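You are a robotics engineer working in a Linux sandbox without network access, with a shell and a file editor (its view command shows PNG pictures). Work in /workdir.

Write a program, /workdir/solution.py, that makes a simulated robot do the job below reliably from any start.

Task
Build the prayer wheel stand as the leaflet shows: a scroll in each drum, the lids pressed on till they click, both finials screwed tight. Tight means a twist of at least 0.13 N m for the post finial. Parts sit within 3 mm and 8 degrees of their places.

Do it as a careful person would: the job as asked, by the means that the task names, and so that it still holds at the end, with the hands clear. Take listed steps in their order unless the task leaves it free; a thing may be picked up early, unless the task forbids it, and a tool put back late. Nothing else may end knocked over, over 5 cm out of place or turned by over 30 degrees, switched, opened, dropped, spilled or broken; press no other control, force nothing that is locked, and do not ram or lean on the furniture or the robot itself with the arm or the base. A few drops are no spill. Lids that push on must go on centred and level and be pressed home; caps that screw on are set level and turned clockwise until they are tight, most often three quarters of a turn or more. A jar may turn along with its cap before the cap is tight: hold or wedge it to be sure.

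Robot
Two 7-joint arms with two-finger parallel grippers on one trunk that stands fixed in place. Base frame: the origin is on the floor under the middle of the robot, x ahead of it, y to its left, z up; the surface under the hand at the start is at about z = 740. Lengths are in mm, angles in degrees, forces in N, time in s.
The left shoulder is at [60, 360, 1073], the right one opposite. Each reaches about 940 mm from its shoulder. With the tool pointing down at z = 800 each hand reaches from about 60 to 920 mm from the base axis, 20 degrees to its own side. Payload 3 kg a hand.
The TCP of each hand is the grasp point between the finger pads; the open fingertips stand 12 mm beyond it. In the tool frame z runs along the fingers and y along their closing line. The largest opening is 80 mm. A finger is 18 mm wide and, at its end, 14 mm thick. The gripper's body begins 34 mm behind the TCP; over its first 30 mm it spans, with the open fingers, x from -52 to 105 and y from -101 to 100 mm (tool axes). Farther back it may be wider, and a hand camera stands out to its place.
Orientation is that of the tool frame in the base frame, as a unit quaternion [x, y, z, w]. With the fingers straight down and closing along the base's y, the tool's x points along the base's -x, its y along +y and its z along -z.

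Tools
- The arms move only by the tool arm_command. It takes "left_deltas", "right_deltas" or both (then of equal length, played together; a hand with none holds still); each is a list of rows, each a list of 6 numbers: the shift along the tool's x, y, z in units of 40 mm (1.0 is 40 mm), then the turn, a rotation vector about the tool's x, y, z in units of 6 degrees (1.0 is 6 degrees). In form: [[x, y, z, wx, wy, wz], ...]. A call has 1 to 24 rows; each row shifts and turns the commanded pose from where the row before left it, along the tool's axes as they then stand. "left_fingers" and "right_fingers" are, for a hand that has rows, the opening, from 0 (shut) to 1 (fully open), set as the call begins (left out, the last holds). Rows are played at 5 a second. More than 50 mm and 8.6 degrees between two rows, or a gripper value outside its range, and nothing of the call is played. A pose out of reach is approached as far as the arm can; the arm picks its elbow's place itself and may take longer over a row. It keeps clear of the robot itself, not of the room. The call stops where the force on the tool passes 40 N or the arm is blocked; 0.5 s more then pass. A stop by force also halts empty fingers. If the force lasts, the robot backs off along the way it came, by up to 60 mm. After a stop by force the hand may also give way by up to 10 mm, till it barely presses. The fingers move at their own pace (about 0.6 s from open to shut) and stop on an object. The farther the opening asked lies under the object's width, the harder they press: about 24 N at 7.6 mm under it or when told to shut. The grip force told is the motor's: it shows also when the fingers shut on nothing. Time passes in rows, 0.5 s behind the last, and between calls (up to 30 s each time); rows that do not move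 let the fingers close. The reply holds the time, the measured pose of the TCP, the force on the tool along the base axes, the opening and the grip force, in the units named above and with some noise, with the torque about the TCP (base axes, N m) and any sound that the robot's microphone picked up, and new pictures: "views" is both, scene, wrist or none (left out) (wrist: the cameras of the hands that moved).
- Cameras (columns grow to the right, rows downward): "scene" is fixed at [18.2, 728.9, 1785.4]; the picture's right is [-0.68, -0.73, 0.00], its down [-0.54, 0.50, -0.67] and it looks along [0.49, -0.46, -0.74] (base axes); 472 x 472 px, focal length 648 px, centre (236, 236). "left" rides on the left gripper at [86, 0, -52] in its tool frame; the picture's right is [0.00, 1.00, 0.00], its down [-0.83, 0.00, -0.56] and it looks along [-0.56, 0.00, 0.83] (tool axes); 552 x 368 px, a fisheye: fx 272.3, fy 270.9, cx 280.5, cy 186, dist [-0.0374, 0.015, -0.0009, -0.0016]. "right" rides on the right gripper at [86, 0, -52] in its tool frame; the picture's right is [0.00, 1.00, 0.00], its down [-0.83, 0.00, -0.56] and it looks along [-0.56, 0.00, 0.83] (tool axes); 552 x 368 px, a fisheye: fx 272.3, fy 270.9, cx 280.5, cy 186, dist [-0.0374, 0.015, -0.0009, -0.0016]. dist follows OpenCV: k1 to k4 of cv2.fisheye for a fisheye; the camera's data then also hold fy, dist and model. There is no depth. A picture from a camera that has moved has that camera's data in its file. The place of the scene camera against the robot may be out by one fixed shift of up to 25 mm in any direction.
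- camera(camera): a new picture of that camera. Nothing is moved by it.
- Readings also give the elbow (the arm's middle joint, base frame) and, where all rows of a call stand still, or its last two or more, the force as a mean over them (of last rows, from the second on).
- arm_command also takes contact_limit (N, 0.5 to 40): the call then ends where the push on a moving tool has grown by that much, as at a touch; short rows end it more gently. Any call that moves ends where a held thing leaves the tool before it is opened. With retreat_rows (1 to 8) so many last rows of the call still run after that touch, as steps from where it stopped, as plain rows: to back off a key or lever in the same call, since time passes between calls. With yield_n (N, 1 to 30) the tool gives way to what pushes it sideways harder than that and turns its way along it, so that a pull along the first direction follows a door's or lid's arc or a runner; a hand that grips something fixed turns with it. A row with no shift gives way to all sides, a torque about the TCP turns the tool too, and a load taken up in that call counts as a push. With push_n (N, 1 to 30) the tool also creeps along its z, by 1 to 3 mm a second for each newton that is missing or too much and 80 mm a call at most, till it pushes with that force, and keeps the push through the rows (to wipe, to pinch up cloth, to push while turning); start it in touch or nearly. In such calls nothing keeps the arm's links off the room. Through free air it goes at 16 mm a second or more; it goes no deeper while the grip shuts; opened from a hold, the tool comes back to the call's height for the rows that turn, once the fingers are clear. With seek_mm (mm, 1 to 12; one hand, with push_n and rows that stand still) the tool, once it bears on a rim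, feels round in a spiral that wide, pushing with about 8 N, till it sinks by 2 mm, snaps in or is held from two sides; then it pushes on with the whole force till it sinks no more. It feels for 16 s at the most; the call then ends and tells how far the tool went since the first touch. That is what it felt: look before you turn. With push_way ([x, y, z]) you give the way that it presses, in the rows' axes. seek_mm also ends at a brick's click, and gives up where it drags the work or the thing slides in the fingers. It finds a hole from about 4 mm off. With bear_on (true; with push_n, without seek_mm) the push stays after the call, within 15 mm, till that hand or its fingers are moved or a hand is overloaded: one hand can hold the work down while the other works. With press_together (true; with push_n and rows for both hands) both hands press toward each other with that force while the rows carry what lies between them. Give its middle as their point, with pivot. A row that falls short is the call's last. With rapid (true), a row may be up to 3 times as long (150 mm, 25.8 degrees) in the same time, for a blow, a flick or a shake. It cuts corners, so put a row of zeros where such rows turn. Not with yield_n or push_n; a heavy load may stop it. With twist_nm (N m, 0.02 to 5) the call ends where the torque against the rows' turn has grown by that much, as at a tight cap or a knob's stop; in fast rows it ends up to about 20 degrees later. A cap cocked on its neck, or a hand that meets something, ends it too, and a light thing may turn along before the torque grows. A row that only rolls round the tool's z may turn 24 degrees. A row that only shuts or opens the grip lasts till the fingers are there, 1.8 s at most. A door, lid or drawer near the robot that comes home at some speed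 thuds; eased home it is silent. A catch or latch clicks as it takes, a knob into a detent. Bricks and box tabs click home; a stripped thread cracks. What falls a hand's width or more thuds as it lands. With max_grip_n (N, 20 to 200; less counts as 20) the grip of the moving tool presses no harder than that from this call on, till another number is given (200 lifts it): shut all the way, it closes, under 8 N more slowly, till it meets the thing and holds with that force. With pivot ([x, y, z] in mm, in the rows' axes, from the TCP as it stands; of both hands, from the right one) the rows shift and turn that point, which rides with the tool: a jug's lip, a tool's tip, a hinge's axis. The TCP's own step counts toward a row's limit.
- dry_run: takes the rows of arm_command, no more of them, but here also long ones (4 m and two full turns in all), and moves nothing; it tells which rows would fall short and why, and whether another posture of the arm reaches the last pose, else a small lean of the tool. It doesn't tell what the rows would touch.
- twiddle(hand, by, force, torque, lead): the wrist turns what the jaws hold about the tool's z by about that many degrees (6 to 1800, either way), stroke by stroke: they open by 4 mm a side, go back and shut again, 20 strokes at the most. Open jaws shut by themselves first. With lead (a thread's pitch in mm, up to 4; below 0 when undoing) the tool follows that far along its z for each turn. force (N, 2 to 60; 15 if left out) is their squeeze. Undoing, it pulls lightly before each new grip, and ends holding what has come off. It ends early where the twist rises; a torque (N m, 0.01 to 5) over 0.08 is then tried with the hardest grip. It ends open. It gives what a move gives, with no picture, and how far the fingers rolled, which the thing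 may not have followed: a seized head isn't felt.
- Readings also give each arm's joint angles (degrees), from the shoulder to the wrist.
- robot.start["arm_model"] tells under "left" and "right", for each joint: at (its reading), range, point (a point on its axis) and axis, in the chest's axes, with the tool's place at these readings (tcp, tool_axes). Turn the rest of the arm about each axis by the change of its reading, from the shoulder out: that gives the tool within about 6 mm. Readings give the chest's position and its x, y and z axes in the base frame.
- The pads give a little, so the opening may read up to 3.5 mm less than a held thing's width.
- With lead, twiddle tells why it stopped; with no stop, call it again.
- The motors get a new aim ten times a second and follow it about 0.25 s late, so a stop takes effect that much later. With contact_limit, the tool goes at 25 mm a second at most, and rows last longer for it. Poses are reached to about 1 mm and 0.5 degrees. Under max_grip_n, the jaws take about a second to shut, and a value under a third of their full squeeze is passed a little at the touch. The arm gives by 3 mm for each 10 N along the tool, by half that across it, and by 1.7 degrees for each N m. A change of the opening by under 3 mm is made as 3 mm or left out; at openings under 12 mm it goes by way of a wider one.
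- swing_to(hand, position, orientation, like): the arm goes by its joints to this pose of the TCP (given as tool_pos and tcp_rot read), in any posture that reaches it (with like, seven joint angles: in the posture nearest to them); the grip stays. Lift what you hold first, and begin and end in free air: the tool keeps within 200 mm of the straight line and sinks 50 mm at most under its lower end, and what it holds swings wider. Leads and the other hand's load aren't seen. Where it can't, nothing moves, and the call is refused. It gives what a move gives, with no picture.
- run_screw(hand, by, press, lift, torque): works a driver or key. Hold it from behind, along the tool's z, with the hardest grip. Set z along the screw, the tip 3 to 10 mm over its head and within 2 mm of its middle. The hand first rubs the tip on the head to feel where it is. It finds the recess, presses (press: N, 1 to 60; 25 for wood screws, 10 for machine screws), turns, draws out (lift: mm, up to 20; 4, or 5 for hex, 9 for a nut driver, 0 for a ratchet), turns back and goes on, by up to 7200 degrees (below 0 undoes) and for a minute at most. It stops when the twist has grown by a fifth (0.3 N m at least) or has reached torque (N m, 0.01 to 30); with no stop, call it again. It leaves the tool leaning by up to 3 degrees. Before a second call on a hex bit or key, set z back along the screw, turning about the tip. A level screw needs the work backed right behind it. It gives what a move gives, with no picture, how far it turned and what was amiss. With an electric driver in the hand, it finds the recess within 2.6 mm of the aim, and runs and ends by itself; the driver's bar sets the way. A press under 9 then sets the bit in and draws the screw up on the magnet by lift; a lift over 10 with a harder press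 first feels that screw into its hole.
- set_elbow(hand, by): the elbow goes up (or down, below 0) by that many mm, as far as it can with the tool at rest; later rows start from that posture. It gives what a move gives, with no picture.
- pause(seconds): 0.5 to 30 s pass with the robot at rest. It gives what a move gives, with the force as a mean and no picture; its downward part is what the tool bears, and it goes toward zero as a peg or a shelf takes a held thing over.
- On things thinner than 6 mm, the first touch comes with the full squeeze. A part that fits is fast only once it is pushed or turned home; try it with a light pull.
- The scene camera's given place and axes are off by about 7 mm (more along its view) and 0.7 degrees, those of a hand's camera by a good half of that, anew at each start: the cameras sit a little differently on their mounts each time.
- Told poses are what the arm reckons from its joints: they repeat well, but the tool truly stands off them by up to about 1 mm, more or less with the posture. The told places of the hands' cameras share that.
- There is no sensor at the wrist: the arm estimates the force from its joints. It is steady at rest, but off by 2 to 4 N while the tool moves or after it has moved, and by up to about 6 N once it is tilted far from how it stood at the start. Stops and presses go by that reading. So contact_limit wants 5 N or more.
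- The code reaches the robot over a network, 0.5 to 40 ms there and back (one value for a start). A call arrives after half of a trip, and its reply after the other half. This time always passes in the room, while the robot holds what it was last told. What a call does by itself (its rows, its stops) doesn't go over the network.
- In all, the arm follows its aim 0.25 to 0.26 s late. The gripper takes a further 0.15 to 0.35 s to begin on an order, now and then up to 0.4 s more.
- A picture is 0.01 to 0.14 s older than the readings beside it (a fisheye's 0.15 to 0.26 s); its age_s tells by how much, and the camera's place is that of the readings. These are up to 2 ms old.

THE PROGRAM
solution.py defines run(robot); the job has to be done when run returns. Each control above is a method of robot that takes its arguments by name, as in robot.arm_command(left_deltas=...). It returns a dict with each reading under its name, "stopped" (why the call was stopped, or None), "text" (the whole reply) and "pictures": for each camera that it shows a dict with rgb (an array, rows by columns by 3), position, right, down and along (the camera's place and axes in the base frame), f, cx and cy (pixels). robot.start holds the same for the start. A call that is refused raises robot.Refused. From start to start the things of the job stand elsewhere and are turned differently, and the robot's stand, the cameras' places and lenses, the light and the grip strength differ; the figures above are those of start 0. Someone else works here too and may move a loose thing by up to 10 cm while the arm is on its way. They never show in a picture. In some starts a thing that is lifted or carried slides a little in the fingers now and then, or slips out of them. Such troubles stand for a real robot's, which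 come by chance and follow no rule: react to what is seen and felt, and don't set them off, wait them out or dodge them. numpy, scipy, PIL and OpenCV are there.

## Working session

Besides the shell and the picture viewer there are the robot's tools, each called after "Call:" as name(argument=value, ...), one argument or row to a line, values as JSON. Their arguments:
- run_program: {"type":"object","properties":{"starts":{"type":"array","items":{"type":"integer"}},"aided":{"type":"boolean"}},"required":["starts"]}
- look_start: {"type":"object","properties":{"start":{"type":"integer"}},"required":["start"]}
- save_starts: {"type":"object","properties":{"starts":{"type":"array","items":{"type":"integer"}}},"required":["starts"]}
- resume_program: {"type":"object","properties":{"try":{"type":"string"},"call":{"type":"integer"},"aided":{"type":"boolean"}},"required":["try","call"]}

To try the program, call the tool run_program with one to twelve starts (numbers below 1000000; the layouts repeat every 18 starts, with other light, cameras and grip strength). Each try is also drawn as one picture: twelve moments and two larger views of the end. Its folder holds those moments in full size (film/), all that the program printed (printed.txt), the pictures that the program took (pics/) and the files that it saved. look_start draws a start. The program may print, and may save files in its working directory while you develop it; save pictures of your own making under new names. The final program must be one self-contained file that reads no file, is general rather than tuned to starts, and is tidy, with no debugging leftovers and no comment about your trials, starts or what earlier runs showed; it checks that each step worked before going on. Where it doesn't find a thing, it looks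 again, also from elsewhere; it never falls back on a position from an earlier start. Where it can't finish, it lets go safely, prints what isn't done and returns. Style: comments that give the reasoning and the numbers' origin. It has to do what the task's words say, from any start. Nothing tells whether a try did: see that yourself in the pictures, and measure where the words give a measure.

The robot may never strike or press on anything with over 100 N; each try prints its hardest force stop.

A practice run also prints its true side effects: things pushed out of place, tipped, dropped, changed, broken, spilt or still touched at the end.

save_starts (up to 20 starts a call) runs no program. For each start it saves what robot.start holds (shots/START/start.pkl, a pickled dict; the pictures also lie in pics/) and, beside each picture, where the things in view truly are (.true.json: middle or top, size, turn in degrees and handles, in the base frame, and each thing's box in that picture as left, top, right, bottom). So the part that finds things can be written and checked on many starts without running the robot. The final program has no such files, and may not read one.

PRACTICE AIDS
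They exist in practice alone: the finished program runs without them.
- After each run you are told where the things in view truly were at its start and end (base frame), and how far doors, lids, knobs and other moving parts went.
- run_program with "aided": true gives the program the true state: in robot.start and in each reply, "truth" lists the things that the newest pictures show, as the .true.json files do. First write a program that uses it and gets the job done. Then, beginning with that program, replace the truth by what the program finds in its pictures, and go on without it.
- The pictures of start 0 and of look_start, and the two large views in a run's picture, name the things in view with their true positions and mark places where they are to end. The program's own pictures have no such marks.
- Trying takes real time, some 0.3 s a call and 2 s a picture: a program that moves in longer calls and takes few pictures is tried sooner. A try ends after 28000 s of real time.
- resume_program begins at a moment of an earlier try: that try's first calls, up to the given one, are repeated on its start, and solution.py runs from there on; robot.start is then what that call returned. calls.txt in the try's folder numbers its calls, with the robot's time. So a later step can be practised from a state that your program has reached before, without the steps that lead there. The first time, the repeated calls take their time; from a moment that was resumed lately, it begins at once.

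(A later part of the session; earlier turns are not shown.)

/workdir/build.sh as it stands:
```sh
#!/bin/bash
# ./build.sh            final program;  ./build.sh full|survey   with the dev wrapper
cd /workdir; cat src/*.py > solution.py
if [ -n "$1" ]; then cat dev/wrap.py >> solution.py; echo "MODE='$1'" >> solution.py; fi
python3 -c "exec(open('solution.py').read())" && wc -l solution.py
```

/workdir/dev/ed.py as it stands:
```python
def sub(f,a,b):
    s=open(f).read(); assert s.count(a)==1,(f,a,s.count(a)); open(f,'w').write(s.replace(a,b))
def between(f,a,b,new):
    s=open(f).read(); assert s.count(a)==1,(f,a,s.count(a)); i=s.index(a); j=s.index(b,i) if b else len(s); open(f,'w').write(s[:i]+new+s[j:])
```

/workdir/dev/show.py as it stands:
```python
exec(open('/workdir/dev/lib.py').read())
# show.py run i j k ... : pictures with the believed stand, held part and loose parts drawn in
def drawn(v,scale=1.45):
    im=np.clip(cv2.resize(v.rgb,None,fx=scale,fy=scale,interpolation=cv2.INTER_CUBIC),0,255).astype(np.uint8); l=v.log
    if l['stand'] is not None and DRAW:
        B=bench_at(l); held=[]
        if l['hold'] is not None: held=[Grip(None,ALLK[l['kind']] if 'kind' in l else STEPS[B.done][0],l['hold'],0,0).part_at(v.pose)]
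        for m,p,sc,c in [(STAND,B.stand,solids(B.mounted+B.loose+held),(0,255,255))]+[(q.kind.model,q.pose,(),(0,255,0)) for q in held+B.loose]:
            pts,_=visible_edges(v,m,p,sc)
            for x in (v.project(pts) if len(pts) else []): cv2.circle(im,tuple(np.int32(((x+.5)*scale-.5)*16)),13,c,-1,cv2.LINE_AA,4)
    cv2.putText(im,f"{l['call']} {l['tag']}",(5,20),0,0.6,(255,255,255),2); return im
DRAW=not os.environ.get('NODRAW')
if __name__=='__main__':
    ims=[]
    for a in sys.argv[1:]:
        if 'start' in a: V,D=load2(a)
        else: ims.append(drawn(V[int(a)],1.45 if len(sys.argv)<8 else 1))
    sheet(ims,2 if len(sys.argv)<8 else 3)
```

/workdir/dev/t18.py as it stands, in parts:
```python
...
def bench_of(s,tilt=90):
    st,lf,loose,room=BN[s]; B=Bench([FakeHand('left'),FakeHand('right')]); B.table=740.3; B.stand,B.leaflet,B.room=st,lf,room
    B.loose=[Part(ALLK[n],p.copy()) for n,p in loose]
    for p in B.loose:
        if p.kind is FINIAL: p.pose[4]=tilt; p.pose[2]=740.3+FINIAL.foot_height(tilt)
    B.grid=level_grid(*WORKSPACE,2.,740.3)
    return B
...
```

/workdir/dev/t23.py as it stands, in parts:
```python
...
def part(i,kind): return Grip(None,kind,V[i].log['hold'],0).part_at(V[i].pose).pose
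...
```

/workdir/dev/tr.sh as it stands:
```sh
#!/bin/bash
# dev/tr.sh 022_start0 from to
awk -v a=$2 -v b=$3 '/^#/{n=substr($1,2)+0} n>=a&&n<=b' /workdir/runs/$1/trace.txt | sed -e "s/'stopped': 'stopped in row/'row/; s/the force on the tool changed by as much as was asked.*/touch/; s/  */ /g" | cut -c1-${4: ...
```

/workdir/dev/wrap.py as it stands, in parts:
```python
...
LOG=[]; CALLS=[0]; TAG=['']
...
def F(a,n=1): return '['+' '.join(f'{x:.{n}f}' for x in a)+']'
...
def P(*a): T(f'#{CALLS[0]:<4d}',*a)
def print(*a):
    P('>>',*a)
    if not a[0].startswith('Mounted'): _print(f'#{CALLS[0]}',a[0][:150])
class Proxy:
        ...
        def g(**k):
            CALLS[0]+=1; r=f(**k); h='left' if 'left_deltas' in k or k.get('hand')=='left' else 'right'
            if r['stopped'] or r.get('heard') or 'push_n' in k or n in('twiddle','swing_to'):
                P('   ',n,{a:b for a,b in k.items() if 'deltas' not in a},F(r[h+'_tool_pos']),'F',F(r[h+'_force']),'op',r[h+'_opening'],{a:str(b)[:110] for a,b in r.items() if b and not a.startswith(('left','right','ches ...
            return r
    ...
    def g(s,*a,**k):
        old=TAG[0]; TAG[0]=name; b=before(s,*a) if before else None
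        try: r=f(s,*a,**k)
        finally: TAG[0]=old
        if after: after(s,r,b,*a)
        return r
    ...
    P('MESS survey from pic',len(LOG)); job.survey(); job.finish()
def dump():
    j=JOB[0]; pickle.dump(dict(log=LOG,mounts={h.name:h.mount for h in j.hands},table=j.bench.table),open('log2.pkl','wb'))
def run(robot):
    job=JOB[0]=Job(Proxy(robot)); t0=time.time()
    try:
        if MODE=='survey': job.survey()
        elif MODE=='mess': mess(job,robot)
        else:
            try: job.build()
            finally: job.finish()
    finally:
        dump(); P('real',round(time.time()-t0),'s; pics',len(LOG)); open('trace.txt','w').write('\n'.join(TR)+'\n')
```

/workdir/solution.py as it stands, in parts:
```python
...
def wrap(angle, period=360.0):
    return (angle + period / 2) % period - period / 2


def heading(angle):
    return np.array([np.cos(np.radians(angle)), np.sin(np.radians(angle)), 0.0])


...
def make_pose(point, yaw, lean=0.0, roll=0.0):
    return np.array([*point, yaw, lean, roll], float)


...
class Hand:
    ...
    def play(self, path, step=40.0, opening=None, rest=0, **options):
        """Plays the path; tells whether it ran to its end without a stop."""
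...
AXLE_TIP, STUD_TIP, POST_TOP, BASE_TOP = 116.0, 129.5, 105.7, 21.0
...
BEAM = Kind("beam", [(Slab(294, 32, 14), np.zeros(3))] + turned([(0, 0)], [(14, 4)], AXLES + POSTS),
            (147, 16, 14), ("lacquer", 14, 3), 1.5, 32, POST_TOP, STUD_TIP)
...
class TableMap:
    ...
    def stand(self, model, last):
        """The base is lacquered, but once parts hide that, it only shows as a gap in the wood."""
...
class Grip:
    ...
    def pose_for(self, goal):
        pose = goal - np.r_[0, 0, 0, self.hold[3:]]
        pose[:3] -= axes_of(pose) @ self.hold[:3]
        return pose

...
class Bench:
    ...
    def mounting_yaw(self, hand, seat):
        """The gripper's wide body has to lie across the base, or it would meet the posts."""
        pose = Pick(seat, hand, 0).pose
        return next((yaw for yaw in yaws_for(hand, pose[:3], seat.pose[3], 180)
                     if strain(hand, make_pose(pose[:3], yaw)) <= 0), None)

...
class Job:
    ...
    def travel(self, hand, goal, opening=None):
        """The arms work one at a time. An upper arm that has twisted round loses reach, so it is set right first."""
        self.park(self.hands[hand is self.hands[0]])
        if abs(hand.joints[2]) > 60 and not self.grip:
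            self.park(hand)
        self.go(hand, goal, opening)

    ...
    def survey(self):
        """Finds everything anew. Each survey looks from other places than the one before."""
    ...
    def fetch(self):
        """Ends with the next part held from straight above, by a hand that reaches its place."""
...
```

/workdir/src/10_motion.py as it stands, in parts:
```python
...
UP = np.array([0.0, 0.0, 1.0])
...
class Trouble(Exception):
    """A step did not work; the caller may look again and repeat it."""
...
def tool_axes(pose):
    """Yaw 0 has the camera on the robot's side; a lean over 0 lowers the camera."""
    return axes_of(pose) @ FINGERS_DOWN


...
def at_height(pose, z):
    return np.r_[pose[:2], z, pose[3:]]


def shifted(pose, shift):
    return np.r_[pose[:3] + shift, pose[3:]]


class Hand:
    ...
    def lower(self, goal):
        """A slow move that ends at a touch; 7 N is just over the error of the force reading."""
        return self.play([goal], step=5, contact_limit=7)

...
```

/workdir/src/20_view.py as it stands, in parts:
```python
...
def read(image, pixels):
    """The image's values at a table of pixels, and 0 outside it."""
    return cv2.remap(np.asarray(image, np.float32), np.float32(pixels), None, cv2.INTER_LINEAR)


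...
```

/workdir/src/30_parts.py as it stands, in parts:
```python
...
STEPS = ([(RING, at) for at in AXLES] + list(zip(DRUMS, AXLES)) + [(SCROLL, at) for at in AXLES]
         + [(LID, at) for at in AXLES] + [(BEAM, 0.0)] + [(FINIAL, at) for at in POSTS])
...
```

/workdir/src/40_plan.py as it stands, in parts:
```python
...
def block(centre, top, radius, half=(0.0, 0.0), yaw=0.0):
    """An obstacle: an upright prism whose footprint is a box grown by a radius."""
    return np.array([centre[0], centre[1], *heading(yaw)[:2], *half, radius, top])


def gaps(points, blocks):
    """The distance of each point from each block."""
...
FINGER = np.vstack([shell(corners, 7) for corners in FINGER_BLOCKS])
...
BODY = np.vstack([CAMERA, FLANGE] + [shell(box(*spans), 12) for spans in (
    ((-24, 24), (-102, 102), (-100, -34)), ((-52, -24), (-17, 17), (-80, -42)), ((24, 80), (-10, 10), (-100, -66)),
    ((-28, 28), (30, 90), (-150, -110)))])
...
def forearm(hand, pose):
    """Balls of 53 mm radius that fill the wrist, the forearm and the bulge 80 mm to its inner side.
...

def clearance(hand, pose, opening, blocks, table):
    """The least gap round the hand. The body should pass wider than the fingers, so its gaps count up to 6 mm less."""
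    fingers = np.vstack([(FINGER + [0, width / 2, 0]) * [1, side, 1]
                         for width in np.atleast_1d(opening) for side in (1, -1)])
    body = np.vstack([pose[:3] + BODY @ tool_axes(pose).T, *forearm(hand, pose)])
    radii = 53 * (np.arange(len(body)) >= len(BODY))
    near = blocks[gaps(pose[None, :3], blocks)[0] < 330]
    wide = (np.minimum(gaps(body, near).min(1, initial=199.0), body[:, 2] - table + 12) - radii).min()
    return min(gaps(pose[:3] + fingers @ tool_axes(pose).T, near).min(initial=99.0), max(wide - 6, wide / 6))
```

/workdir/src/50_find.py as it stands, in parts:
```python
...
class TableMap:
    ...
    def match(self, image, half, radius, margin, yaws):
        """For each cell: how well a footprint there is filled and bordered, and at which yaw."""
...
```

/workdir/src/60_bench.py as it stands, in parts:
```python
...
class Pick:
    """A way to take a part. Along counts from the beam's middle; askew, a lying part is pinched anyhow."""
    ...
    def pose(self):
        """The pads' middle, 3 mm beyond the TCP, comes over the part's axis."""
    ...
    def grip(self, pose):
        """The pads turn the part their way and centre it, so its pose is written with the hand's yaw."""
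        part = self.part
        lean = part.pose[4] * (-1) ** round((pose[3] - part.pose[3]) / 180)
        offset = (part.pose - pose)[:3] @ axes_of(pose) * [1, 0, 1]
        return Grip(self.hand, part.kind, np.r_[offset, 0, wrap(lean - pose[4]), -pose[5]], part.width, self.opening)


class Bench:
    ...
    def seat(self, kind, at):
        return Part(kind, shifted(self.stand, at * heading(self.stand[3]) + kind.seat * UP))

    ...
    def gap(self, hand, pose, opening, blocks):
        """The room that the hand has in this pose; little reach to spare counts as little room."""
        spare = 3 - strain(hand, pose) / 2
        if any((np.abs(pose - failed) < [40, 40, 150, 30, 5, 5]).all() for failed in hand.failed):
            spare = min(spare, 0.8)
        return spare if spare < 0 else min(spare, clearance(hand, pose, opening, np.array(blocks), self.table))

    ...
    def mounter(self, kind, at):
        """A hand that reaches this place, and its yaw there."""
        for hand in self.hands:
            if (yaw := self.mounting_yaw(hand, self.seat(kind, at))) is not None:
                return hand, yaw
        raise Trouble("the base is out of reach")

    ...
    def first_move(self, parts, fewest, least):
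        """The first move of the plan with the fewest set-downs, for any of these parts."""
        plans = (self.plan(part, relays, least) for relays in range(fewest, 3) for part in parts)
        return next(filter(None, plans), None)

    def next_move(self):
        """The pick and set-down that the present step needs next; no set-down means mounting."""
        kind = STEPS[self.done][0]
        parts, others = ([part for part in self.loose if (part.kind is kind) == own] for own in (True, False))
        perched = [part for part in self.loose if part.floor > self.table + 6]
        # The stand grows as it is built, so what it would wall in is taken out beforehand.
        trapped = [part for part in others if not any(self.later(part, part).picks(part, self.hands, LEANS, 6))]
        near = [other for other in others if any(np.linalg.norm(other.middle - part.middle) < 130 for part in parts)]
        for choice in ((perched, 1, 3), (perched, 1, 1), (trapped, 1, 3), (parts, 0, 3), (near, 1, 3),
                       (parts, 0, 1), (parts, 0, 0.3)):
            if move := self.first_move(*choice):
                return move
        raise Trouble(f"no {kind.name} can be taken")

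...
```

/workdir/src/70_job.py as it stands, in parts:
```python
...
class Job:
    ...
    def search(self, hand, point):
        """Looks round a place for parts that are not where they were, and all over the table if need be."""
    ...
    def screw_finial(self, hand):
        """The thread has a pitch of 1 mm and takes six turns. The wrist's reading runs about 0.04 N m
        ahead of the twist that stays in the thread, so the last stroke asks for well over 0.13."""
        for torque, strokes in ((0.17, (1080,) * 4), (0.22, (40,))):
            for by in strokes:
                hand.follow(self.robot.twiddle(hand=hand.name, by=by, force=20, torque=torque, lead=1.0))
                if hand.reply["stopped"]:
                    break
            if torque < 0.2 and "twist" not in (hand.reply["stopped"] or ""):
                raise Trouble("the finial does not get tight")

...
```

```bash
cd /workdir; dev/tr.sh 031_start39 554 1184 | grep -E "take|measure|set down|arm_command|Trouble|FALLEN|TAKEN" | cut -c1-175 | head -90; python3 dev/show.py 031_start41 115 137
```

```text
#554 arm_command {'left_fingers': 0.4} [598.2 -57.8 912.8] F [1.3 0.1 1.4] op 32.0 {'heard': 'thud'}
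#554 >> Trouble with the lid: dropped on purpose.
#598 measure pic 169 NONE share 0.68 cov 0.05 d [1.6 -0.1 -4.5 0.0] true-est [-1.5 72.6 4.5]
#600 measure pic 170 NONE share 0.61 cov 0.04 d [0.5 -0.4 -4.5 0.0] true-est [-0.5 73.9 4.6]
#600 FALLEN lid ('[590 -51 765]', '[0 45]', np.float64(0.78), 0) truth {((590.0, -51.0, 764.0), 45)} pics 151
#600 take finial [562.8 -133.8 757.6 328.1 112.0] left [-92 -10] t 1241
#603 measure pic 171 ok share 0.72 cov 1.00 d [0.4 0.1 0.0 -0.2] true-est [-0.1 -0.2 -0.8]
#606 taken op 26.5 miss [-1.2 -0.2 -0.2 0.0] j [43 54 5 83 -14 51 -37]
#611 set down [543.6 -143.6 755.4 29.8 -10.0 0.0] as [549.1 -140.7 757.6 29.9 112.0]
#611 take finial [549.1 -140.7 757.6 29.9 112.0] left [30 30] t 1291
#615 measure pic 172 NONE share 0.52 cov 0.75 d [6.5 6.5 0.0 11.1] true-est [3.0 -0.9 2.2]
#623 NOT TAKEN op 79.4 miss [-2.3 -0.9 123.0 -226.8] j [25 42 26 91 -22 53 -138]
#623 take finial [557.1 -131.0 753.4 53.1 90.0] left [53 30] t 1314
#627 measure pic 176 ok share 0.81 cov 1.00 d [-0.2 -0.2 0.0 -0.2] true-est [-0.1 -0.5 -0.4]
#630 taken op 24.4 miss [0.4 -0.5 -0.4 -0.1] j [84 70 -45 78 18 55 101]
#636 set down [549.6 -140.8 758.5 -120.2 -50.0 0.0] as [549.6 -139.9 740.4 -120.3 0.0]
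#636 take finial [549.6 -139.9 740.4 -120.3 0.0] left [35 0] t 1349
#642 measure pic 177 ok share 0.85 cov 0.92 d [0.8 1.8 0.0 0.0] true-est [-0.4 0.1 -0.4]
#645 taken op 24.8 miss [-0.3 0.1 0.1 0.1] j [70 58 -30 86 36 46 61]
#650 set down [550.0 -140.0 754.9 29.8 0.0 0.0] as [550.4 -139.2 740.4 29.7 0.0]
#650 take finial [550.4 -139.2 740.4 29.7 0.0] left [35 0] t 1377
#654 measure pic 178 ok share 0.89 cov 0.96 d [-0.4 -0.1 0.0 0.0] true-est [0.0 0.2 -0.4]
#657 taken op 25.3 miss [0.0 0.3 -0.2 -0.1] j [70 58 -30 86 36 46 61]
#662 set down [550.0 -140.0 754.9 29.8 0.0 0.0] as [550.4 -140.2 740.4 30.0 -0.0]
#662 take finial [550.4 -140.2 740.4 30.0 -0.0] left [35 0] t 1397
#666 measure pic 179 ok share 0.90 cov 0.94 d [-0.2 0.6 0.0 0.0] true-est [-0.2 -0.3 -0.4]
#669 taken op 25.3 miss [-0.1 -0.2 -0.3 -0.1] j [70 58 -30 86 36 46 61]
#674 set down [550.0 -140.0 754.9 29.8 0.0 0.0] as [550.0 -140.2 740.4 30.0 -0.0]
#674 take finial [550.0 -140.2 740.4 30.0 -0.0] left [30 0] t 1417
#678 measure pic 180 ok share 0.83 cov 0.95 d [-0.2 0.2 0.0 0.0] true-est [0.2 -0.0 -0.4]
#681 taken op 25.3 miss [-0.1 -0.1 -0.1 0.0] j [70 58 -29 86 35 46 57]
#685 set down [550.0 -140.0 754.9 29.8 0.0 0.0] as [550.4 -139.9 740.4 29.7 0.0]
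#685 take finial [550.4 -139.9 740.4 29.7 0.0] left [35 0] t 1436
#689 measure pic 181 ok share 0.93 cov 0.96 d [0.1 -0.2 0.0 0.0] true-est [-0.5 0.1 -0.4]
#692 taken op 25.1 miss [0.5 -0.1 -0.0 -0.1] j [70 58 -30 85 36 46 61]
#697 set down [550.0 -140.0 754.9 29.8 0.0 0.0] as [549.7 -140.5 740.4 29.9 -0.0]
#697 take finial [549.7 -140.5 740.4 29.9 -0.0] left [30 0] t 1456
#701 measure pic 182 ok share 0.91 cov 0.96 d [-0.5 0.3 0.0 0.0] true-est [-0.2 -0.8 -0.4]
#704 taken op 25.1 miss [0.2 0.2 -0.2 0.0] j [69 58 -29 86 35 46 57]
#708 set down [550.0 -140.0 754.9 29.8 0.0 0.0] as [550.0 -139.7 740.4 29.9 -0.0]
#708 take finial [550.0 -139.7 740.4 29.9 -0.0] left [35 0] t 1476
#712 measure pic 183 ok share 0.89 cov 0.96 d [0.2 -0.0 0.0 0.0] true-est [-0.2 -0.2 -0.4]
#715 taken op 24.6 miss [-0.0 0.6 -0.4 -0.1] j [70 58 -30 86 36 46 61]
#720 set down [550.0 -140.0 754.9 29.8 0.0 0.0] as [549.3 -140.3 740.4 29.8 -0.0]
#720 take finial [549.3 -140.3 740.4 29.8 -0.0] left [30 0] t 1496
#724 measure pic 184 ok share 0.87 cov 0.96 d [-0.2 0.1 0.0 0.0] true-est [-0.2 0.2 -0.4]
#727 taken op 24.6 miss [0.6 -0.1 -0.1 -0.0] j [70 58 -30 86 35 46 57]
#731 set down [550.0 -140.0 754.9 29.8 0.0 0.0] as [549.8 -139.9 740.4 29.8 -0.0]
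#731 take finial [549.8 -139.9 740.4 29.8 -0.0] left [35 0] t 1515
#735 measure pic 185 ok share 0.85 cov 0.96 d [-0.1 0.1 0.0 0.0] true-est [0.3 -0.2 -0.4]
#738 taken op 24.2 miss [0.1 -0.4 -0.2 0.0] j [70 58 -30 86 36 46 61]
#743 set down [550.0 -140.0 754.9 29.8 0.0 0.0] as [550.6 -140.5 740.4 30.1 0.0]
#743 take finial [550.6 -140.5 740.4 30.1 0.0] left [35 0] t 1535
#747 measure pic 186 ok share 0.86 cov 0.93 d [-0.6 -0.1 0.0 0.0] true-est [-0.0 -0.4 -0.4]
#750 taken op 23.9 miss [0.6 -0.4 0.2 0.1] j [70 58 -30 85 36 46 62]
#754 arm_command {'contact_limit': 7} [549.9 -139.7 754.9] F [0.5 1.0 0.6] op 23.9 {'row 6 (left hand): touch
#755 set down [550.0 -140.0 754.9 29.8 0.0 0.0] as [549.6 -139.9 740.4 29.9 -0.0]
#755 take finial [549.6 -139.9 740.4 29.9 -0.0] left [30 0] t 1556
#759 measure pic 187 ok share 0.89 cov 0.96 d [0.3 0.1 0.0 0.0] true-est [0.1 -0.2 -0.4]
#762 taken op 23.9 miss [0.0 0.0 -0.1 0.0] j [68 57 -28 86 34 45 57]
#766 set down [550.0 -140.0 754.9 29.8 0.0 0.0] as [550.2 -140.0 740.4 29.9 0.0]
#766 take finial [550.2 -140.0 740.4 29.9 0.0] left [35 0] t 1575
#770 measure pic 188 ok share 0.90 cov 0.96 d [0.0 0.1 0.0 0.0] true-est [-0.2 -0.1 -0.4]
#773 taken op 24.4 miss [-0.2 -0.3 -0.0 -0.1] j [70 58 -29 86 35 46 62]
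#778 set down [550.0 -140.0 754.9 29.8 0.0 0.0] as [550.6 -140.2 740.4 29.7 -0.0]
#778 take finial [550.6 -140.2 740.4 29.7 -0.0] left [35 0] t 1596
#782 measure pic 189 ok share 0.88 cov 0.92 d [-0.3 0.2 0.0 0.0] true-est [-0.3 -0.0 -0.4]
#785 taken op 24.6 miss [-0.2 -0.0 -0.1 -0.1] j [69 58 -29 86 35 46 62]
#790 set down [550.0 -140.0 754.9 29.8 0.0 0.0] as [550.2 -139.8 740.4 30.0 0.0]
#790 >> Trouble with the lid: it does not get into the hand.
#835 measure pic 208 NONE share 0.65 cov 0.11 d [1.6 0.1 -4.5 0.0] true-est [-1.5 72.6 4.5]
#837 measure pic 209 NONE share 0.65 cov 0.03 d [0.5 -0.6 -5.1 0.0] true-est [-0.3 73.7 5.2]
#837 FALLEN lid ('[590 -51 764]', '[0 45]', np.float64(0.76), -1) truth {((590.0, -51.0, 764.0), 45)} pics 190
#837 take finial [550.2 -140.1 740.4 0.0 0.0] left [30 0] t 1714
#840 measure pic 210 ok share 0.90 cov 0.96 d [-0.3 0.3 0.0 0.0] true-est [0.1 -0.1 -0.4]
#843 taken op 24.6 miss [-0.0 -0.5 0.8 0.0] j [49 52 -4 87 5 40 73]
#847 set down [550.0 -140.0 754.9 29.8 0.0 0.0] as [550.1 -140.6 740.4 30.0 0.0]
#847 take finial [550.1 -140.6 740.4 30.0 0.0] left [30 0] t 1762
#851 measure pic 211 ok share 0.83 cov 0.96 d [0.1 0.1 0.0 0.0] true-est [-0.2 -0.5 -0.4]
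#854 taken op 24.6 miss [0.5 -0.4 -0.0 -0.1] j [50 53 -5 87 6 41 72]
#858 set down [550.0 -140.0 754.9 29.8 0.0 0.0] as [549.9 -140.4 740.4 30.0 0.0]
#858 take finial [549.9 -140.4 740.4 30.0 0.0] left [30 0] t 1781
#862 measure pic 212 ok share 0.90 cov 0.96 d [-0.1 0.1 0.0 0.0] true-est [0.2 -0.7 -0.4]
#865 taken op 24.6 miss [-0.1 -0.3 0.1 0.0] j [50 52 -5 87 6 41 72]
#869 set down [550.0 -140.0 754.9 29.8 0.0 0.0] as [550.6 -140.3 740.4 30.0 0.0]
#869 take finial [550.6 -140.3 740.4 30.0 0.0] left [35 0] t 1800
#873 measure pic 213 ok share 0.86 cov 0.95 d [-0.4 -0.3 0.0 0.0] true-est [-0.1 -0.4 -0.4]
#876 taken op 25.1 miss [0.2 -0.1 -0.4 -0.1] j [50 53 -6 87 7 41 77]
#881 set down [550.0 -140.0 754.9 29.8 0.0 0.0] as [550.5 -140.8 740.4 29.9 -0.0]
#881 take finial [550.5 -140.8 740.4 29.9 -0.0] left [30 0] t 1821
```

View /workdir/dev/m.png

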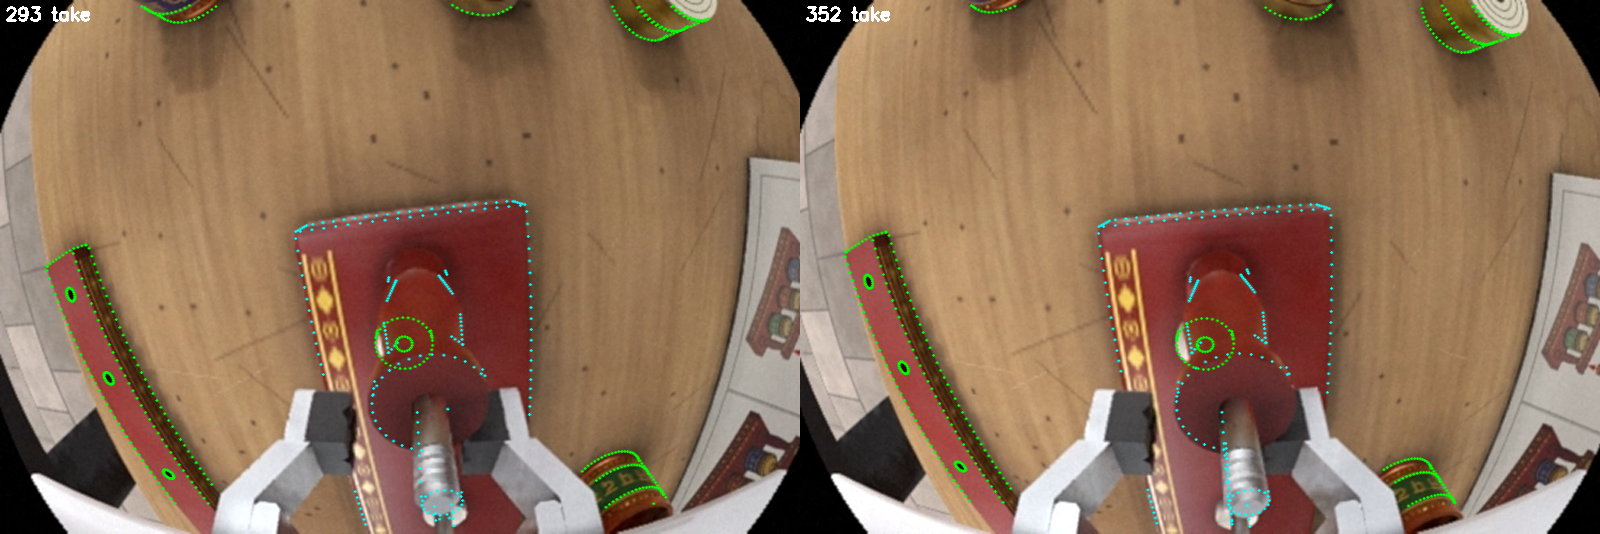

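```bash
cd /workdir; cat > /tmp/e.py <<'E'
exec(open('/workdir/dev/ed.py').read())
f='src/40_plan.py'
between(f,'def clearance(',None,'''def nearest(points, blocks, mesh):
    """Each point's least gap. A pin could pass between the points of a shell, so none is thinner than its mesh."""
    blocks = blocks.copy()
    blocks[:, 6] = np.maximum(blocks[:, 6], mesh - blocks[:, 5])
    return gaps(points, blocks).min(1, initial=199.0)


def clearance(hand, pose, opening, blocks, table):
    """The least gap round the hand. The body should pass wider than the fingers, so its gaps count up to 6 mm less."""
    fingers = np.vstack([(FINGER + [0, width / 2, 0]) * [1, side, 1]
                         for width in np.atleast_1d(opening) for side in (1, -1)])
    body = np.vstack([pose[:3] + BODY @ tool_axes(pose).T, *forearm(hand, pose)])
    radii = 53 * (np.arange(len(body)) >= len(BODY))
    near = blocks[gaps(pose[None, :3], blocks)[0] < 330]
    wide = (np.minimum(nearest(body, near, 8.5), body[:, 2] - table + 12) - radii).min()
    return min(nearest(pose[:3] + fingers @ tool_axes(pose).T, near, 4).min(), max(wide - 6, wide / 6))
''')
f='src/60_bench.py'
between(f,'        near = [other for other in others','        raise Trouble(f"no {kind.name}','''        # Neighbours that are in the way are put where they are neighbours no more.
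        near = [other for other in others if any(np.linalg.norm(other.middle - part.middle) < 130 for part in parts)]
        cleared = copy(self)
        cleared.reserved = [block(part.middle, self.table + 50, 120) for part in parts]
        for bench, *choice in ((self, perched, 1, 3), (self, perched, 1, 1), (self, trapped, 1, 3), (self, parts, 0, 3),
                               (cleared, near, 1, 3), (self, parts, 0, 1), (self, parts, 0, 0.3)):
            if move := bench.first_move(*choice):
                return move
''')
f='src/70_job.py'
sub(f,'''        for torque, strokes in ((0.17, (1080,) * 4), (0.22, (40,))):
            for by in strokes:
''','''        height = hand.aim[2]
        for torque, strokes in ((0.17, (1080,) * 4), (0.22, (40,))):
            for by in strokes:
                if hand.aim[2] > height + 2:  # the fingers can ride up on the finial's slope
                    hand.lower(at_height(hand.aim, height))
''')
E
python3 /tmp/e.py; cat dev/t50.py; cat > dev/t56.py <<'E'
exec(open('/workdir/dev/t18.py').read().split("if __name__")[0])
B=bench_of(0); B.loose=[]
for i,(kind,at) in enumerate(STEPS):
    B.done=i; h,yaw=B.mounter(kind,at); seat=B.seat(kind,at); k=Pick(seat,h,yaw); g=k.grip(k.pose)
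    print(kind.name,[next((z-kind.seat for z in np.arange(kind.seat,kind.pin+4) if clearance(h,shifted(k.pose,(z-kind.seat)*UP+d),g.opening,np.array(B.blocks()),B.table)>1.1),None) for d in ([0,0,0],[1,2,0],[0,-2,0])],end='; ')
print()
E
python3 dev/t56.py; cp src/40_plan.py /tmp/new40.py; cp bak/src_025/40_plan.py src/40_plan.py; python3 dev/t56.py;  cp bak/src_031/40_plan.py src/40_plan.py; python3 dev/t56.py; cp /tmp/new40.py src/40_plan.py; grep -n "lowest = " -A1 bak/src_025/70_job.py
```

```text
exec(open('/workdir/dev/t49.py').read().split("if __name__")[0])
def playout(B,n=6):
    for _ in range(n):
        t0=time.time()
        try: pick,land=B.next_move()
        except Trouble as e: print('   TROUBLE',e,round(time.time()-t0)); return False
        p=pick.part; print('   ',p.kind.name,p.pose[:5].round(),pick.hand.name,pick.pose[3:5].round(),'askew'*pick.askew,'slack',pick.slack,'gap',round(B.gap(pick.hand,pick.pose,pick.opening,B.blocks(p)),1),'->',land is not None and land[:5].round(),round(time.time()-t0),'s',flush=True)
        B.loose.remove(p)
        if land is None: B.done+=1; return True
        B.loose.append(p.kind.settled(pick.grip(pick.pose).part_at(land).pose,B.table))
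if __name__=='__main__':
  for a in sys.argv[1:]:
    if 'start' in a: d=a; continue
    B,M,ODD=resurvey(d,int(a)); print(d,a)
    for kind in B.missing:
        p=M.fallen(kind,B); print('  ',kind.name,'->',p and near(p.middle,ODD))
        if p: B.loose.append(p)
    if 'start12' in d:
        p=[p for p in B.loose if p.kind is SCROLL and not p.lying][0]; p.pose=make_pose(p.point(40),-25,180); playout(B)
    playout(B)
    if 'start11' in d: playout(B); playout(B)
ring [np.float64(54.0), np.float64(54.0), np.float64(54.0)]; ring [np.float64(54.0), np.float64(54.0), np.float64(54.0)]; ring [np.float64(59.0), np.float64(59.0), np.float64(59.0)]; blue drum [np.float64(13.0), np.float64(13.0), np.float64(13.0)]; red drum [np.float64(13.0), np.float64(13.0), np.float64(13.0)]; green drum [np.float64(19.0), np.float64(19.0), np.float64(19.0)]; scroll [np.float64(23.0), np.float64(23.0), np.float64(23.0)]; scroll [np.float64(23.0), np.float64(23.0), np.float64(23.0)]; scroll [np.float64(23.0), np.float64(23.0), np.float64(23.0)]; lid [np.float64(0.0), np.float64(0.0), np.float64(0.0)]; lid [np.float64(0.0), np.float64(0.0), np.float64(0.0)]; lid [np.float64(0.0), np.float64(0.0), np.float64(0.0)]; beam [np.float64(0.0), np.float64(0.0), np.float64(0.0)]; finial [np.float64(0.0), np.float64(0.0), np.float64(0.0)]; finial [np.float64(0.0), np.float64(0.0), np.float64(0.0)]; 
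ring [np.float64(54.0), np.float64(54.0), np.float64(54.0)]; ring [np.float64(54.0), np.float64(54.0), np.float64(54.0)]; ring [np.float64(59.0), np.float64(59.0), np.float64(59.0)]; blue drum [np.float64(13.0), np.float64(14.0), np.float64(14.0)]; red drum [np.float64(13.0), np.float64(14.0), np.float64(14.0)]; green drum [np.float64(18.0), np.float64(19.0), np.float64(18.0)]; scroll [np.float64(23.0), np.float64(23.0), np.float64(23.0)]; scroll [np.float64(23.0), np.float64(23.0), np.float64(23.0)]; scroll [np.float64(23.0), np.float64(23.0), np.float64(23.0)]; lid [np.float64(0.0), np.float64(0.0), np.float64(0.0)]; lid [np.float64(0.0), np.float64(0.0), np.float64(0.0)]; lid [np.float64(0.0), np.float64(0.0), np.float64(0.0)]; beam [np.float64(0.0), np.float64(0.0), np.float64(0.0)]; finial [np.float64(0.0), np.float64(0.0), np.float64(0.0)]; finial [np.float64(0.0), np.float64(0.0), np.float64(0.0)]; 
ring [np.float64(53.0), np.float64(54.0), np.float64(54.0)]; ring [np.float64(53.0), np.float64(54.0), np.float64(54.0)]; ring [np.float64(58.0), np.float64(58.0), np.float64(58.0)]; blue drum [np.float64(13.0), np.float64(13.0), np.float64(13.0)]; red drum [np.float64(13.0), np.float64(13.0), np.float64(13.0)]; green drum [np.float64(18.0), np.float64(18.0), np.float64(18.0)]; scroll [np.float64(23.0), np.float64(23.0), np.float64(23.0)]; scroll [np.float64(23.0), np.float64(23.0), np.float64(23.0)]; scroll [np.float64(23.0), np.float64(23.0), np.float64(23.0)]; lid [np.float64(0.0), np.float64(0.0), np.float64(0.0)]; lid [np.float64(0.0), np.float64(0.0), np.float64(0.0)]; lid [np.float64(0.0), np.float64(0.0), np.float64(0.0)]; beam [np.float64(0.0), np.float64(0.0), np.float64(0.0)]; finial [np.float64(0.0), np.float64(0.0), np.float64(0.0)]; finial [np.float64(0.0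), np.float64(0.0), np.float64(0.0)]; 
234:            lowest = next(height for height in np.arange(kind.seat, kind.pin + 4)
235-                          if clearance(hand, over(height), grip.opening, np.array(blocks), bench.table) > 0.5)
```

```bash
cd /workdir; (python3 dev/t18.py "range(18)" 112 > /tmp/t18_112.txt 2>&1 &) ; python3 dev/t18.py "range(18)" 90 2>&1 | cut -c1-220; python3 dev/t50.py 031_start39 171 179 | cut -c1-400; python3 dev/t50.py 031_start41 115 | cut -c1-400; sleep 10; grep -E "FAIL|LOOP|Error|Trouble" /tmp/t18_112.txt; wc -l /tmp/t18_112.txt
```

```text
0 1.7s/12s bea:L-10>(600,380)L fin:L+30[4]>(570,220)L fin:R>(700,-100)R+30>(710,-100)R
1 0.8s/13s rin:L[6] rin:R>(630,-70)L scr:L-10>(810,480)L scr:L-30>(790,530)L lid:L[3] lid:L-10[5]>(730,-10)L bea:L-20>(600,480)L fin:R+30>(710,-30)L fin:L+30>(600,20)L
2 0.5s/10s rin:R>(660,-90)L lid:R[3]>(670,-90)L bea:L-10>(550,480)L fin:L+20>(720,10)L fin:L+30>(580,10)L
3 2.2s/14s rin:{fin}L~40[4]>(560,-130){bea}L>(490,30)R rin:L[5] rin:R+10>(780,-210)R fin:L+30>(550,-130)L fin:L~65[5]>(590,-190)R+30>(590,-200)L
4 0.7s/13s rin:R-10>(650,20)L rin:R-30>(650,20)L rin:L-10>(650,420)L lid:L[4] bea:L-30>(650,430)L fin:R+30>(650,-30)L fin:R>(780,-90)R+20>(690,-50)L
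5 0.8s/16s rin:R-10>(590,0)L lid:R>(580,-30)L fin:L+30>(610,-50)L fin:L~65[4]>(670,0)R+30[6]>(680,0)L
6 0.6s/11s lid:R+10>(690,-110)R bea:L-10>(550,380)L fin:R-50>(620,-100)L fin:R+30>(550,-80)L
7 1.8s/25s rin:R>(690,-80)L rin:R-20>(650,-90)L blu:L-10>(790,380)L scr:L-10>(770,350)L lid:R>(640,-130)L bea:L+10[3]>(650,-130)L fin:R+30>(640,-120)L fin:FAIL[array([850.,  21.])]
8 0.5s/8s rin:{scr}L-40[4]>(760,640)L rin:R>(650,-20)L lid:R>(600,-30)L fin:R+30>(650,-70)L fin:R+30>(690,-50)L
9 2.6s/15s rin:R+20>(680,-90)L rin:R>(650,-90)L rin:{gre}L>(770,470)L[6] bea:L+10>(550,480)L fin:L+30>(550,-70)L fin:L~60>(640,0)L+30>(630,0)L
10 0.3s/8s lid:L[5] bea:L-10>(550,280)L fin:R+30>(550,-180)L fin:R+30>(570,-190)L
11 1.6s/20s bea:L-10[3]>(730,440)L fin:L+30>(600,-50)L fin:L+20~70>(550,180)L+30>(550,180)L
12 0.5s/9s rin:R>(640,30)L bea:L-10>(550,480)L fin:L+20>(640,0)L fin:R+30>(600,0)L
13 6.9s/24s rin:{fin}L~70[5]>(650,370)L rin:R-10>(670,-80)L rin:R>(800,-160)R>(670,-80)L blu:L-10>(700,490)L scr:L-10>(800,500)L lid:R-30[3]>(630,-130)L bea:L-10>(640,70)L fin:L+20>(710,0)L fin:L+30>(650,480)L
14 0.6s/8s rin:R>(550,-130)L bea:L-10>(590,-140)L fin:R+30>(590,-150)L fin:L+30>(550,-130)L
15 0.5s/8s rin:R>(690,40)L lid:R>(630,-150)L bea:L-10>(550,480)L fin:R+30>(620,-140)L fin:L+30>(600,0)L
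16 1.7s/12s rin:{fin}L~60>(580,370)L bea:L-10[6]>(590,-150)L fin:L+30>(600,350)L fin:R~70>(690,-150)R+30[6]>(690,-150)R
17 0.5s/9s rin:R>(600,130)L rin:R>(650,-90)L scr:L-10>(760,350)L lid:R-10>(800,-160)R fin:L+30>(630,-140)L fin:R+30>(650,-150)L[5]
031_start39 171
   lid -> None
031_start41 115
   ring -> shell bearin t0 d[0. 0. 1.]
   TROUBLE no ring can be taken 11
7 5.6s/31s rin:R>(690,-80)L rin:R-20>(860,-160)R-20>(650,-90)L blu:L-10>(790,380)L scr:L-10>(770,350)L lid:R>(640,-130)L bea:L+10[3]>(650,-130)L fin:R+30>(640,-120)L fin:FAIL[array([850.,  21.])]
18 /tmp/t18_112.txtTraceback (most recent call last):
  File "/workdir/dev/t50.py", line 16, in <module>
    p=M.fallen(kind,B); print('  ',kind.name,'->',p and near(p.middle,ODD))
  File "<string>", line 782, in fallen
  File "<string>", line 845, in identify_fallen
  File "<string>", line 855, in measure
  File "<string>", line 863, in covered
AttributeError: 'Slab' object has no attribute 'profile'
```

```bash
cd /workdir; python3 - <<'E'
import glob,re
for f in sorted(glob.glob('runs/0[23]*/trace.txt')):
    n=0;out=[];kind=''
    for l in open(f):
        if re.match(r'#\d+ +take ',l): kind=l.split('take ')[1].split(' [')[0]
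        if '  taken' in l: n+=1
        if 'left the tool' in l and 'arm_command' in l: out.append(f"{n}:{kind} OUT "+re.search(r'\} (\[[^]]*\])',l).group(1))
        if 'slipped out' in l: out.append(f'{n}:{kind} out2')
        if 'SLID' in l: out.append(f"{n}:{kind} slid{l.split('SLID')[1].split()[2]}")
    print(f[5:-10],n,out)
E
```

```text
022_start0 18 ['2:ring OUT [700.4 150.5 836.3]', '17:beam OUT [700.0 400.6 835.6]']
022_start1 32 ['22:lid slid-0.0']
022_start2 10 []
022_start4 21 ['13:lid slid0.3']
023_start2 21 []
023_start5 19 ['15:beam slid-0.1']
024_start13 25 []
024_start16 24 ['3:ring OUT [552.6 -87.0 871.8]', '13:lid OUT [650.1 -224.8 879.0]']
024_start3 21 []
024_start9 22 ['14:lid slid0.1']
025_start18 19 []
025_start19 23 []
025_start22 21 []
025_start24 20 ['20:finial slid0.1']
025_start25 25 ['21:beam slid-0.1']
025_start26 22 ['5:ring slid-2.4', '5:ring slid-2.4', '7:red drum slid-2.8', '10:scroll OUT [753.5 214.8 897.5]']
026_start29 7 []
026_start30 12 []
026_start32 5 []
026_start33 11 []
026_start35 5 []
027_start10 4 []
027_start11 23 ['13:scroll OUT [575.8 312.7 897.8]']
027_start12 33 ['8:red drum slid-1.6', '12:scroll OUT [808.3 533.7 909.0]', '13:scroll OUT [733.8 395.5 915.7]']
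028_start10 27 ['7:red drum OUT [574.8 53.7 850.3]', '21:beam slid-2.1', '25:finial slid1.2']
028_start14 26 ['14:scroll OUT [616.4 226.9 921.5]', '20:scroll OUT [564.5 355.3 830.9]', '22:scroll OUT [717.8 391.5 862.3]']
028_start15 29 []
028_start17 10 []
031_start10 19 ['7:red drum OUT [633.7 563.8 850.2]', '14:scroll OUT [697.9 308.5 829.2]']
031_start17 36 []
031_start39 60 ['23:lid slid-4.2', '44:finial OUT [551.1 -140.0 818.9]', '45:finial OUT [525.5 -108.4 829.8]']
031_start41 4 []
```

```bash
cd /workdir; grep -h -E "take beam|Mounted the beam" runs/025_start*/trace.txt runs/024_start*/trace.txt | cut -c1-100 | head -30; grep -H "take beam" runs/025_start22/trace.txt runs/025_start18/trace.txt | cut -c1-60; cat > /tmp/e.py <<'E'
exec(open('/workdir/dev/ed.py').read())
sub('dev/wrap.py','def dump():','''def beam(job,robot):
    b=job.bench; b.done=12; job.survey()
    for across,along,turn_ in PLACES:
        job.scene=None; job.fetch(); g=job.grip; yaw=b.mounting_yaw(g.hand,b.seat(BEAM,0))
        goal=g.pose_for(make_pose(b.stand[:3]-along*heading(yaw)+across*b.front+(STUD_TIP+30)*UP,yaw+turn_))
        job.travel(g.hand,goal); g.hand.play([goal],opening=g.opening,rest=4); job.grip=None
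        P('DROP beam',across,along,turn_,'survey from pic',len(LOG)); job.survey()
        print(f"{ {(tuple(t['centre']),t.get('tilt'),t.get('turn')) for l in LOG[-18:] for t in l['truth'] if 'beam' in t['name']} } {[F(p.pose) for p in b.loose if p.kind is BEAM]}")
        if BEAM in b.missing: break
def dump():''')
sub('dev/wrap.py',"        elif MODE=='mess'","        elif MODE=='beam': beam(job,robot)\n        elif MODE=='mess'")
E
python3 /tmp/e.py; ./build.sh beam; echo "PLACES=[(110,80,0),(60,80,0),(90,120,20),(40,53,0)]" >> solution.py
```

```text
#287  take beam [597.2 211.0 740.5 -98.4 0.0] left [82 -10] 136 t 453
#301  take beam [600.1 380.8 740.5 -119.7 -0.0] left [-120 0]  t 520
#321  >> Mounted the beam.
#352  take beam [600.3 223.7 740.5 -87.7 0.0] left [-88 -20] 136 t 618
#363  take beam [600.6 479.8 740.5 60.2 0.0] left [60 0]  t 642
#384  >> Mounted the beam.
#310  take beam [633.4 217.4 739.9 -91.6 0.0] left [88 -30] 136 t 546
#322  take beam [650.6 430.6 739.9 -119.8 0.0] left [-120 0]  t 571
#342  >> Mounted the beam.
#380  take beam [513.8 181.2 740.3 -91.9 0.0] left [-92 -10] 136 t 654
#392  take beam [551.1 380.2 740.3 -120.3 -0.0] left [-120 0]  t 674
#412  >> Mounted the beam.
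#444  take beam [642.4 97.9 740.1 -83.0 0.0] left [-83 -10] 136 t 853
#455  take beam [680.1 -41.1 740.1 -150.1 -0.0] left [-150 0]  t 876
#484  >> Mounted the beam.
#382  take beam [510.5 262.5 741.1 -86.8 0.0] left [-87 0]  t 678
#401  >> Mounted the beam.
#373  take beam [634.3 124.3 740.8 -89.5 0.0] left [-90 -10] 136 t 665
#384  take beam [641.0 69.2 740.8 -90.1 -0.0] left [-90 0]  t 683
#405  >> Mounted the beam.
#388  take beam [524.6 133.7 740.3 -94.4 0.0] left [-94 -10] 136 t 659
#403  take beam [550.0 330.2 740.3 -119.9 -0.0] left [-120 0]  t 721
#423  >> Mounted the beam.
#53   take beam [528.1 28.7 740.1 -103.9 0.0] left [-104 0]  t 107
#416  take beam [506.4 116.0 740.1 -104.3 0.0] left [-104 0]  t 722
#438  >> Mounted the beam.
#330  take beam [512.0 233.3 740.2 -71.1 0.0] left [-71 10] -136 t 570
#341  take beam [550.1 479.3 740.2 -89.8 0.0] left [-90 0]  t 589
#361  >> Mounted the beam.
runs/025_start22/trace.txt:#310  take beam [633.4 217.4 739.
runs/025_start22/trace.txt:#322  take beam [650.6 430.6 739.
runs/025_start18/trace.txt:#287  take beam [597.2 211.0 740.
runs/025_start18/trace.txt:#301  take beam [600.1 380.8 740.
1668 solution.py
```

Call:
resume_program(
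  try="025_start18",
  call=287,
  aided=true,
)

```text
start 18: the program ran to its end; ended at 1114 s after 303 calls; force stops 0; side effects: pw beam was dropped, not set down; picture: runs/032_start18/film.png
truly, at the start (base frame, mm): shell bearing ring middle [627.0, -77.0, 744.0], turned 99.0 degrees; blue prayer drum middle [709.0, 390.0, 765.0], turned 55.0 degrees; mantra scroll middle [545.0, 516.0, 760.0], turned 3.0 degrees; shell bearing ring middle [710.0, -243.0, 744.0], turned 15.0 degrees; red prayer drum middle [598.0, 441.0, 765.0], turned 6.0 degrees; mantra scroll middle [511.0, 401.0, 760.0], turned -148.0 degrees; shell bearing ring middle [624.0, -29.0, 744.0], turned -44.0 degrees; green prayer drum middle [697.0, 509.0, 765.0], turned 130.0 degrees; mantra scroll middle [818.0, 416.0, 760.0], turned 158.0 degrees; top beam middle [597.0, 211.0, 747.0], turned -98.0 degrees; drum lid middle [802.0, 124.0, 753.0], turned 165.0 degrees; drum lid middle [635.0, -243.0, 753.0], turned 95.0 degrees; drum lid middle [625.0, -162.0, 753.0], turned 113.0 degrees; post finial middle [520.0, 211.0, 753.0], turned -18.0 degrees; post finial middle [703.0, -91.0, 753.0], turned 137.0 degrees; wheel stand base middle [700.0, 150.0, 805.0], turned -90.0 degrees
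truly, at the end (base frame, mm): blue prayer drum middle [701.0, 222.0, 796.0], turned -1.0 degrees; shell bearing ring middle [701.0, 78.0, 766.0], turned 55.0 degrees; red prayer drum middle [701.0, 149.0, 796.0], turned -53.0 degrees; green prayer drum middle [701.0, 78.0, 796.0], turned 65.0 degrees; top beam middle [547.0, 217.0, 747.0], turned 98.0 degrees; drum lid middle [701.0, 149.0, 829.0], turned -84.0 degrees; drum lid middle [701.0, 78.0, 829.0], turned 134.0 degrees; drum lid middle [701.0, 222.0, 829.0], turned -112.0 degrees; post finial middle [503.0, 212.0, 753.0], turned -154.0 degrees; post finial middle [703.0, -91.0, 753.0], turned 137.0 degrees; wheel stand base middle [700.0, 150.0, 805.0], turned -90.0 degrees
#103 {((591.0, 230.0, 747.0), 0, None)} ['[590.4 229.9 740.7 -88.2 0.0 0.0]']
#166 {((547.0, 231.0, 747.0), 0, None)} ['[547.2 231.5 740.7 -96.0 0.0 0.0]']
#240 {((618.0, 267.0, 747.0), 0, None)} ['[618.0 267.0 740.7 -85.2 0.0 0.0]']
#303 {((547.0, 217.0, 747.0), 0, None)} ['[546.5 217.3 740.7 -81.6 0.0 0.0]']
```

```bash
cd /workdir; grep DROP runs/032_start18/trace.txt;  grep -A1 "take beam" runs/032_start18/trace.txt | cut -c1-130; ./build.sh beam; echo "PLACES=[(52,70,0),(30,40,0),(15,20,0),(60,150,-25),(5,7,0)]" >> solution.py
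```

```text
#62   DROP beam 110 80 0 survey from pic 21
#126  DROP beam 60 80 0 survey from pic 42
#200  DROP beam 90 120 20 survey from pic 67
#263  DROP beam 40 53 0 survey from pic 88
#39   take beam [597.3 211.0 740.7 -98.4 0.0] left [82 -10] 136 t 560
#42     measure pic 18 ok share 1.00 cov 1.00 d [-0.2 -0.4 0.0 -0.0] true-est [-0.1 0.4 -0.7]
--
#51   take beam [601.0 380.1 740.7 -120.0 0.0] left [-120 0]  t 611
#55     measure pic 19 ok share 0.99 cov 1.00 d [-0.4 0.0 0.0 0.1] true-est [-0.6 -0.1 -0.7]
--
#103  take beam [590.4 229.9 740.7 -88.2 0.0] left [92 -10] 136 t 695
#106    measure pic 39 ok share 1.00 cov 1.00 d [0.1 -0.7 0.0 0.0] true-est [0.5 0.9 -0.7]
--
#115  take beam [601.2 380.6 740.7 -120.0 0.0] left [-120 0]  t 749
#119    measure pic 40 ok share 1.00 cov 1.00 d [-0.2 -0.2 0.0 -0.2] true-est [0.1 -0.4 -0.7]
--
#166  take beam [547.2 231.5 740.7 -96.0 0.0] left [-96 -10] 136 t 832
#169    measure pic 60 ok share 1.00 cov 1.00 d [0.2 -0.4 0.0 -0.0] true-est [-0.4 -0.0 -0.7]
--
#177  take beam [600.4 379.5 740.7 -120.1 -0.0] left [-120 0]  t 872
#181    measure pic 61 NONE share 0.19 cov 0.00 d [-11.0 -3.0 0.0 3.6] true-est [101.6 36.5 -0.7]
--
#189  take beam [690.5 413.6 740.7 -121.4 0.0] left [-121 0]  t 890
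#193    measure pic 65 ok share 1.00 cov 1.00 d [0.4 -0.2 0.0 -0.1] true-est [0.1 -0.4 -0.7]
--
#240  take beam [618.0 267.0 740.7 -85.2 0.0] left [95 -10] 136 t 981
#243    measure pic 85 ok share 1.00 cov 1.00 d [-0.0 -0.6 0.0 0.0] true-est [0.0 0.6 -0.7]
--
#252  take beam [601.0 381.2 740.7 -120.0 -0.0] left [-120 0]  t 1031
#256    measure pic 86 ok share 1.00 cov 1.00 d [-0.2 0.1 0.0 -0.2] true-est [0.2 -0.3 -0.7]
1668 solution.py
```

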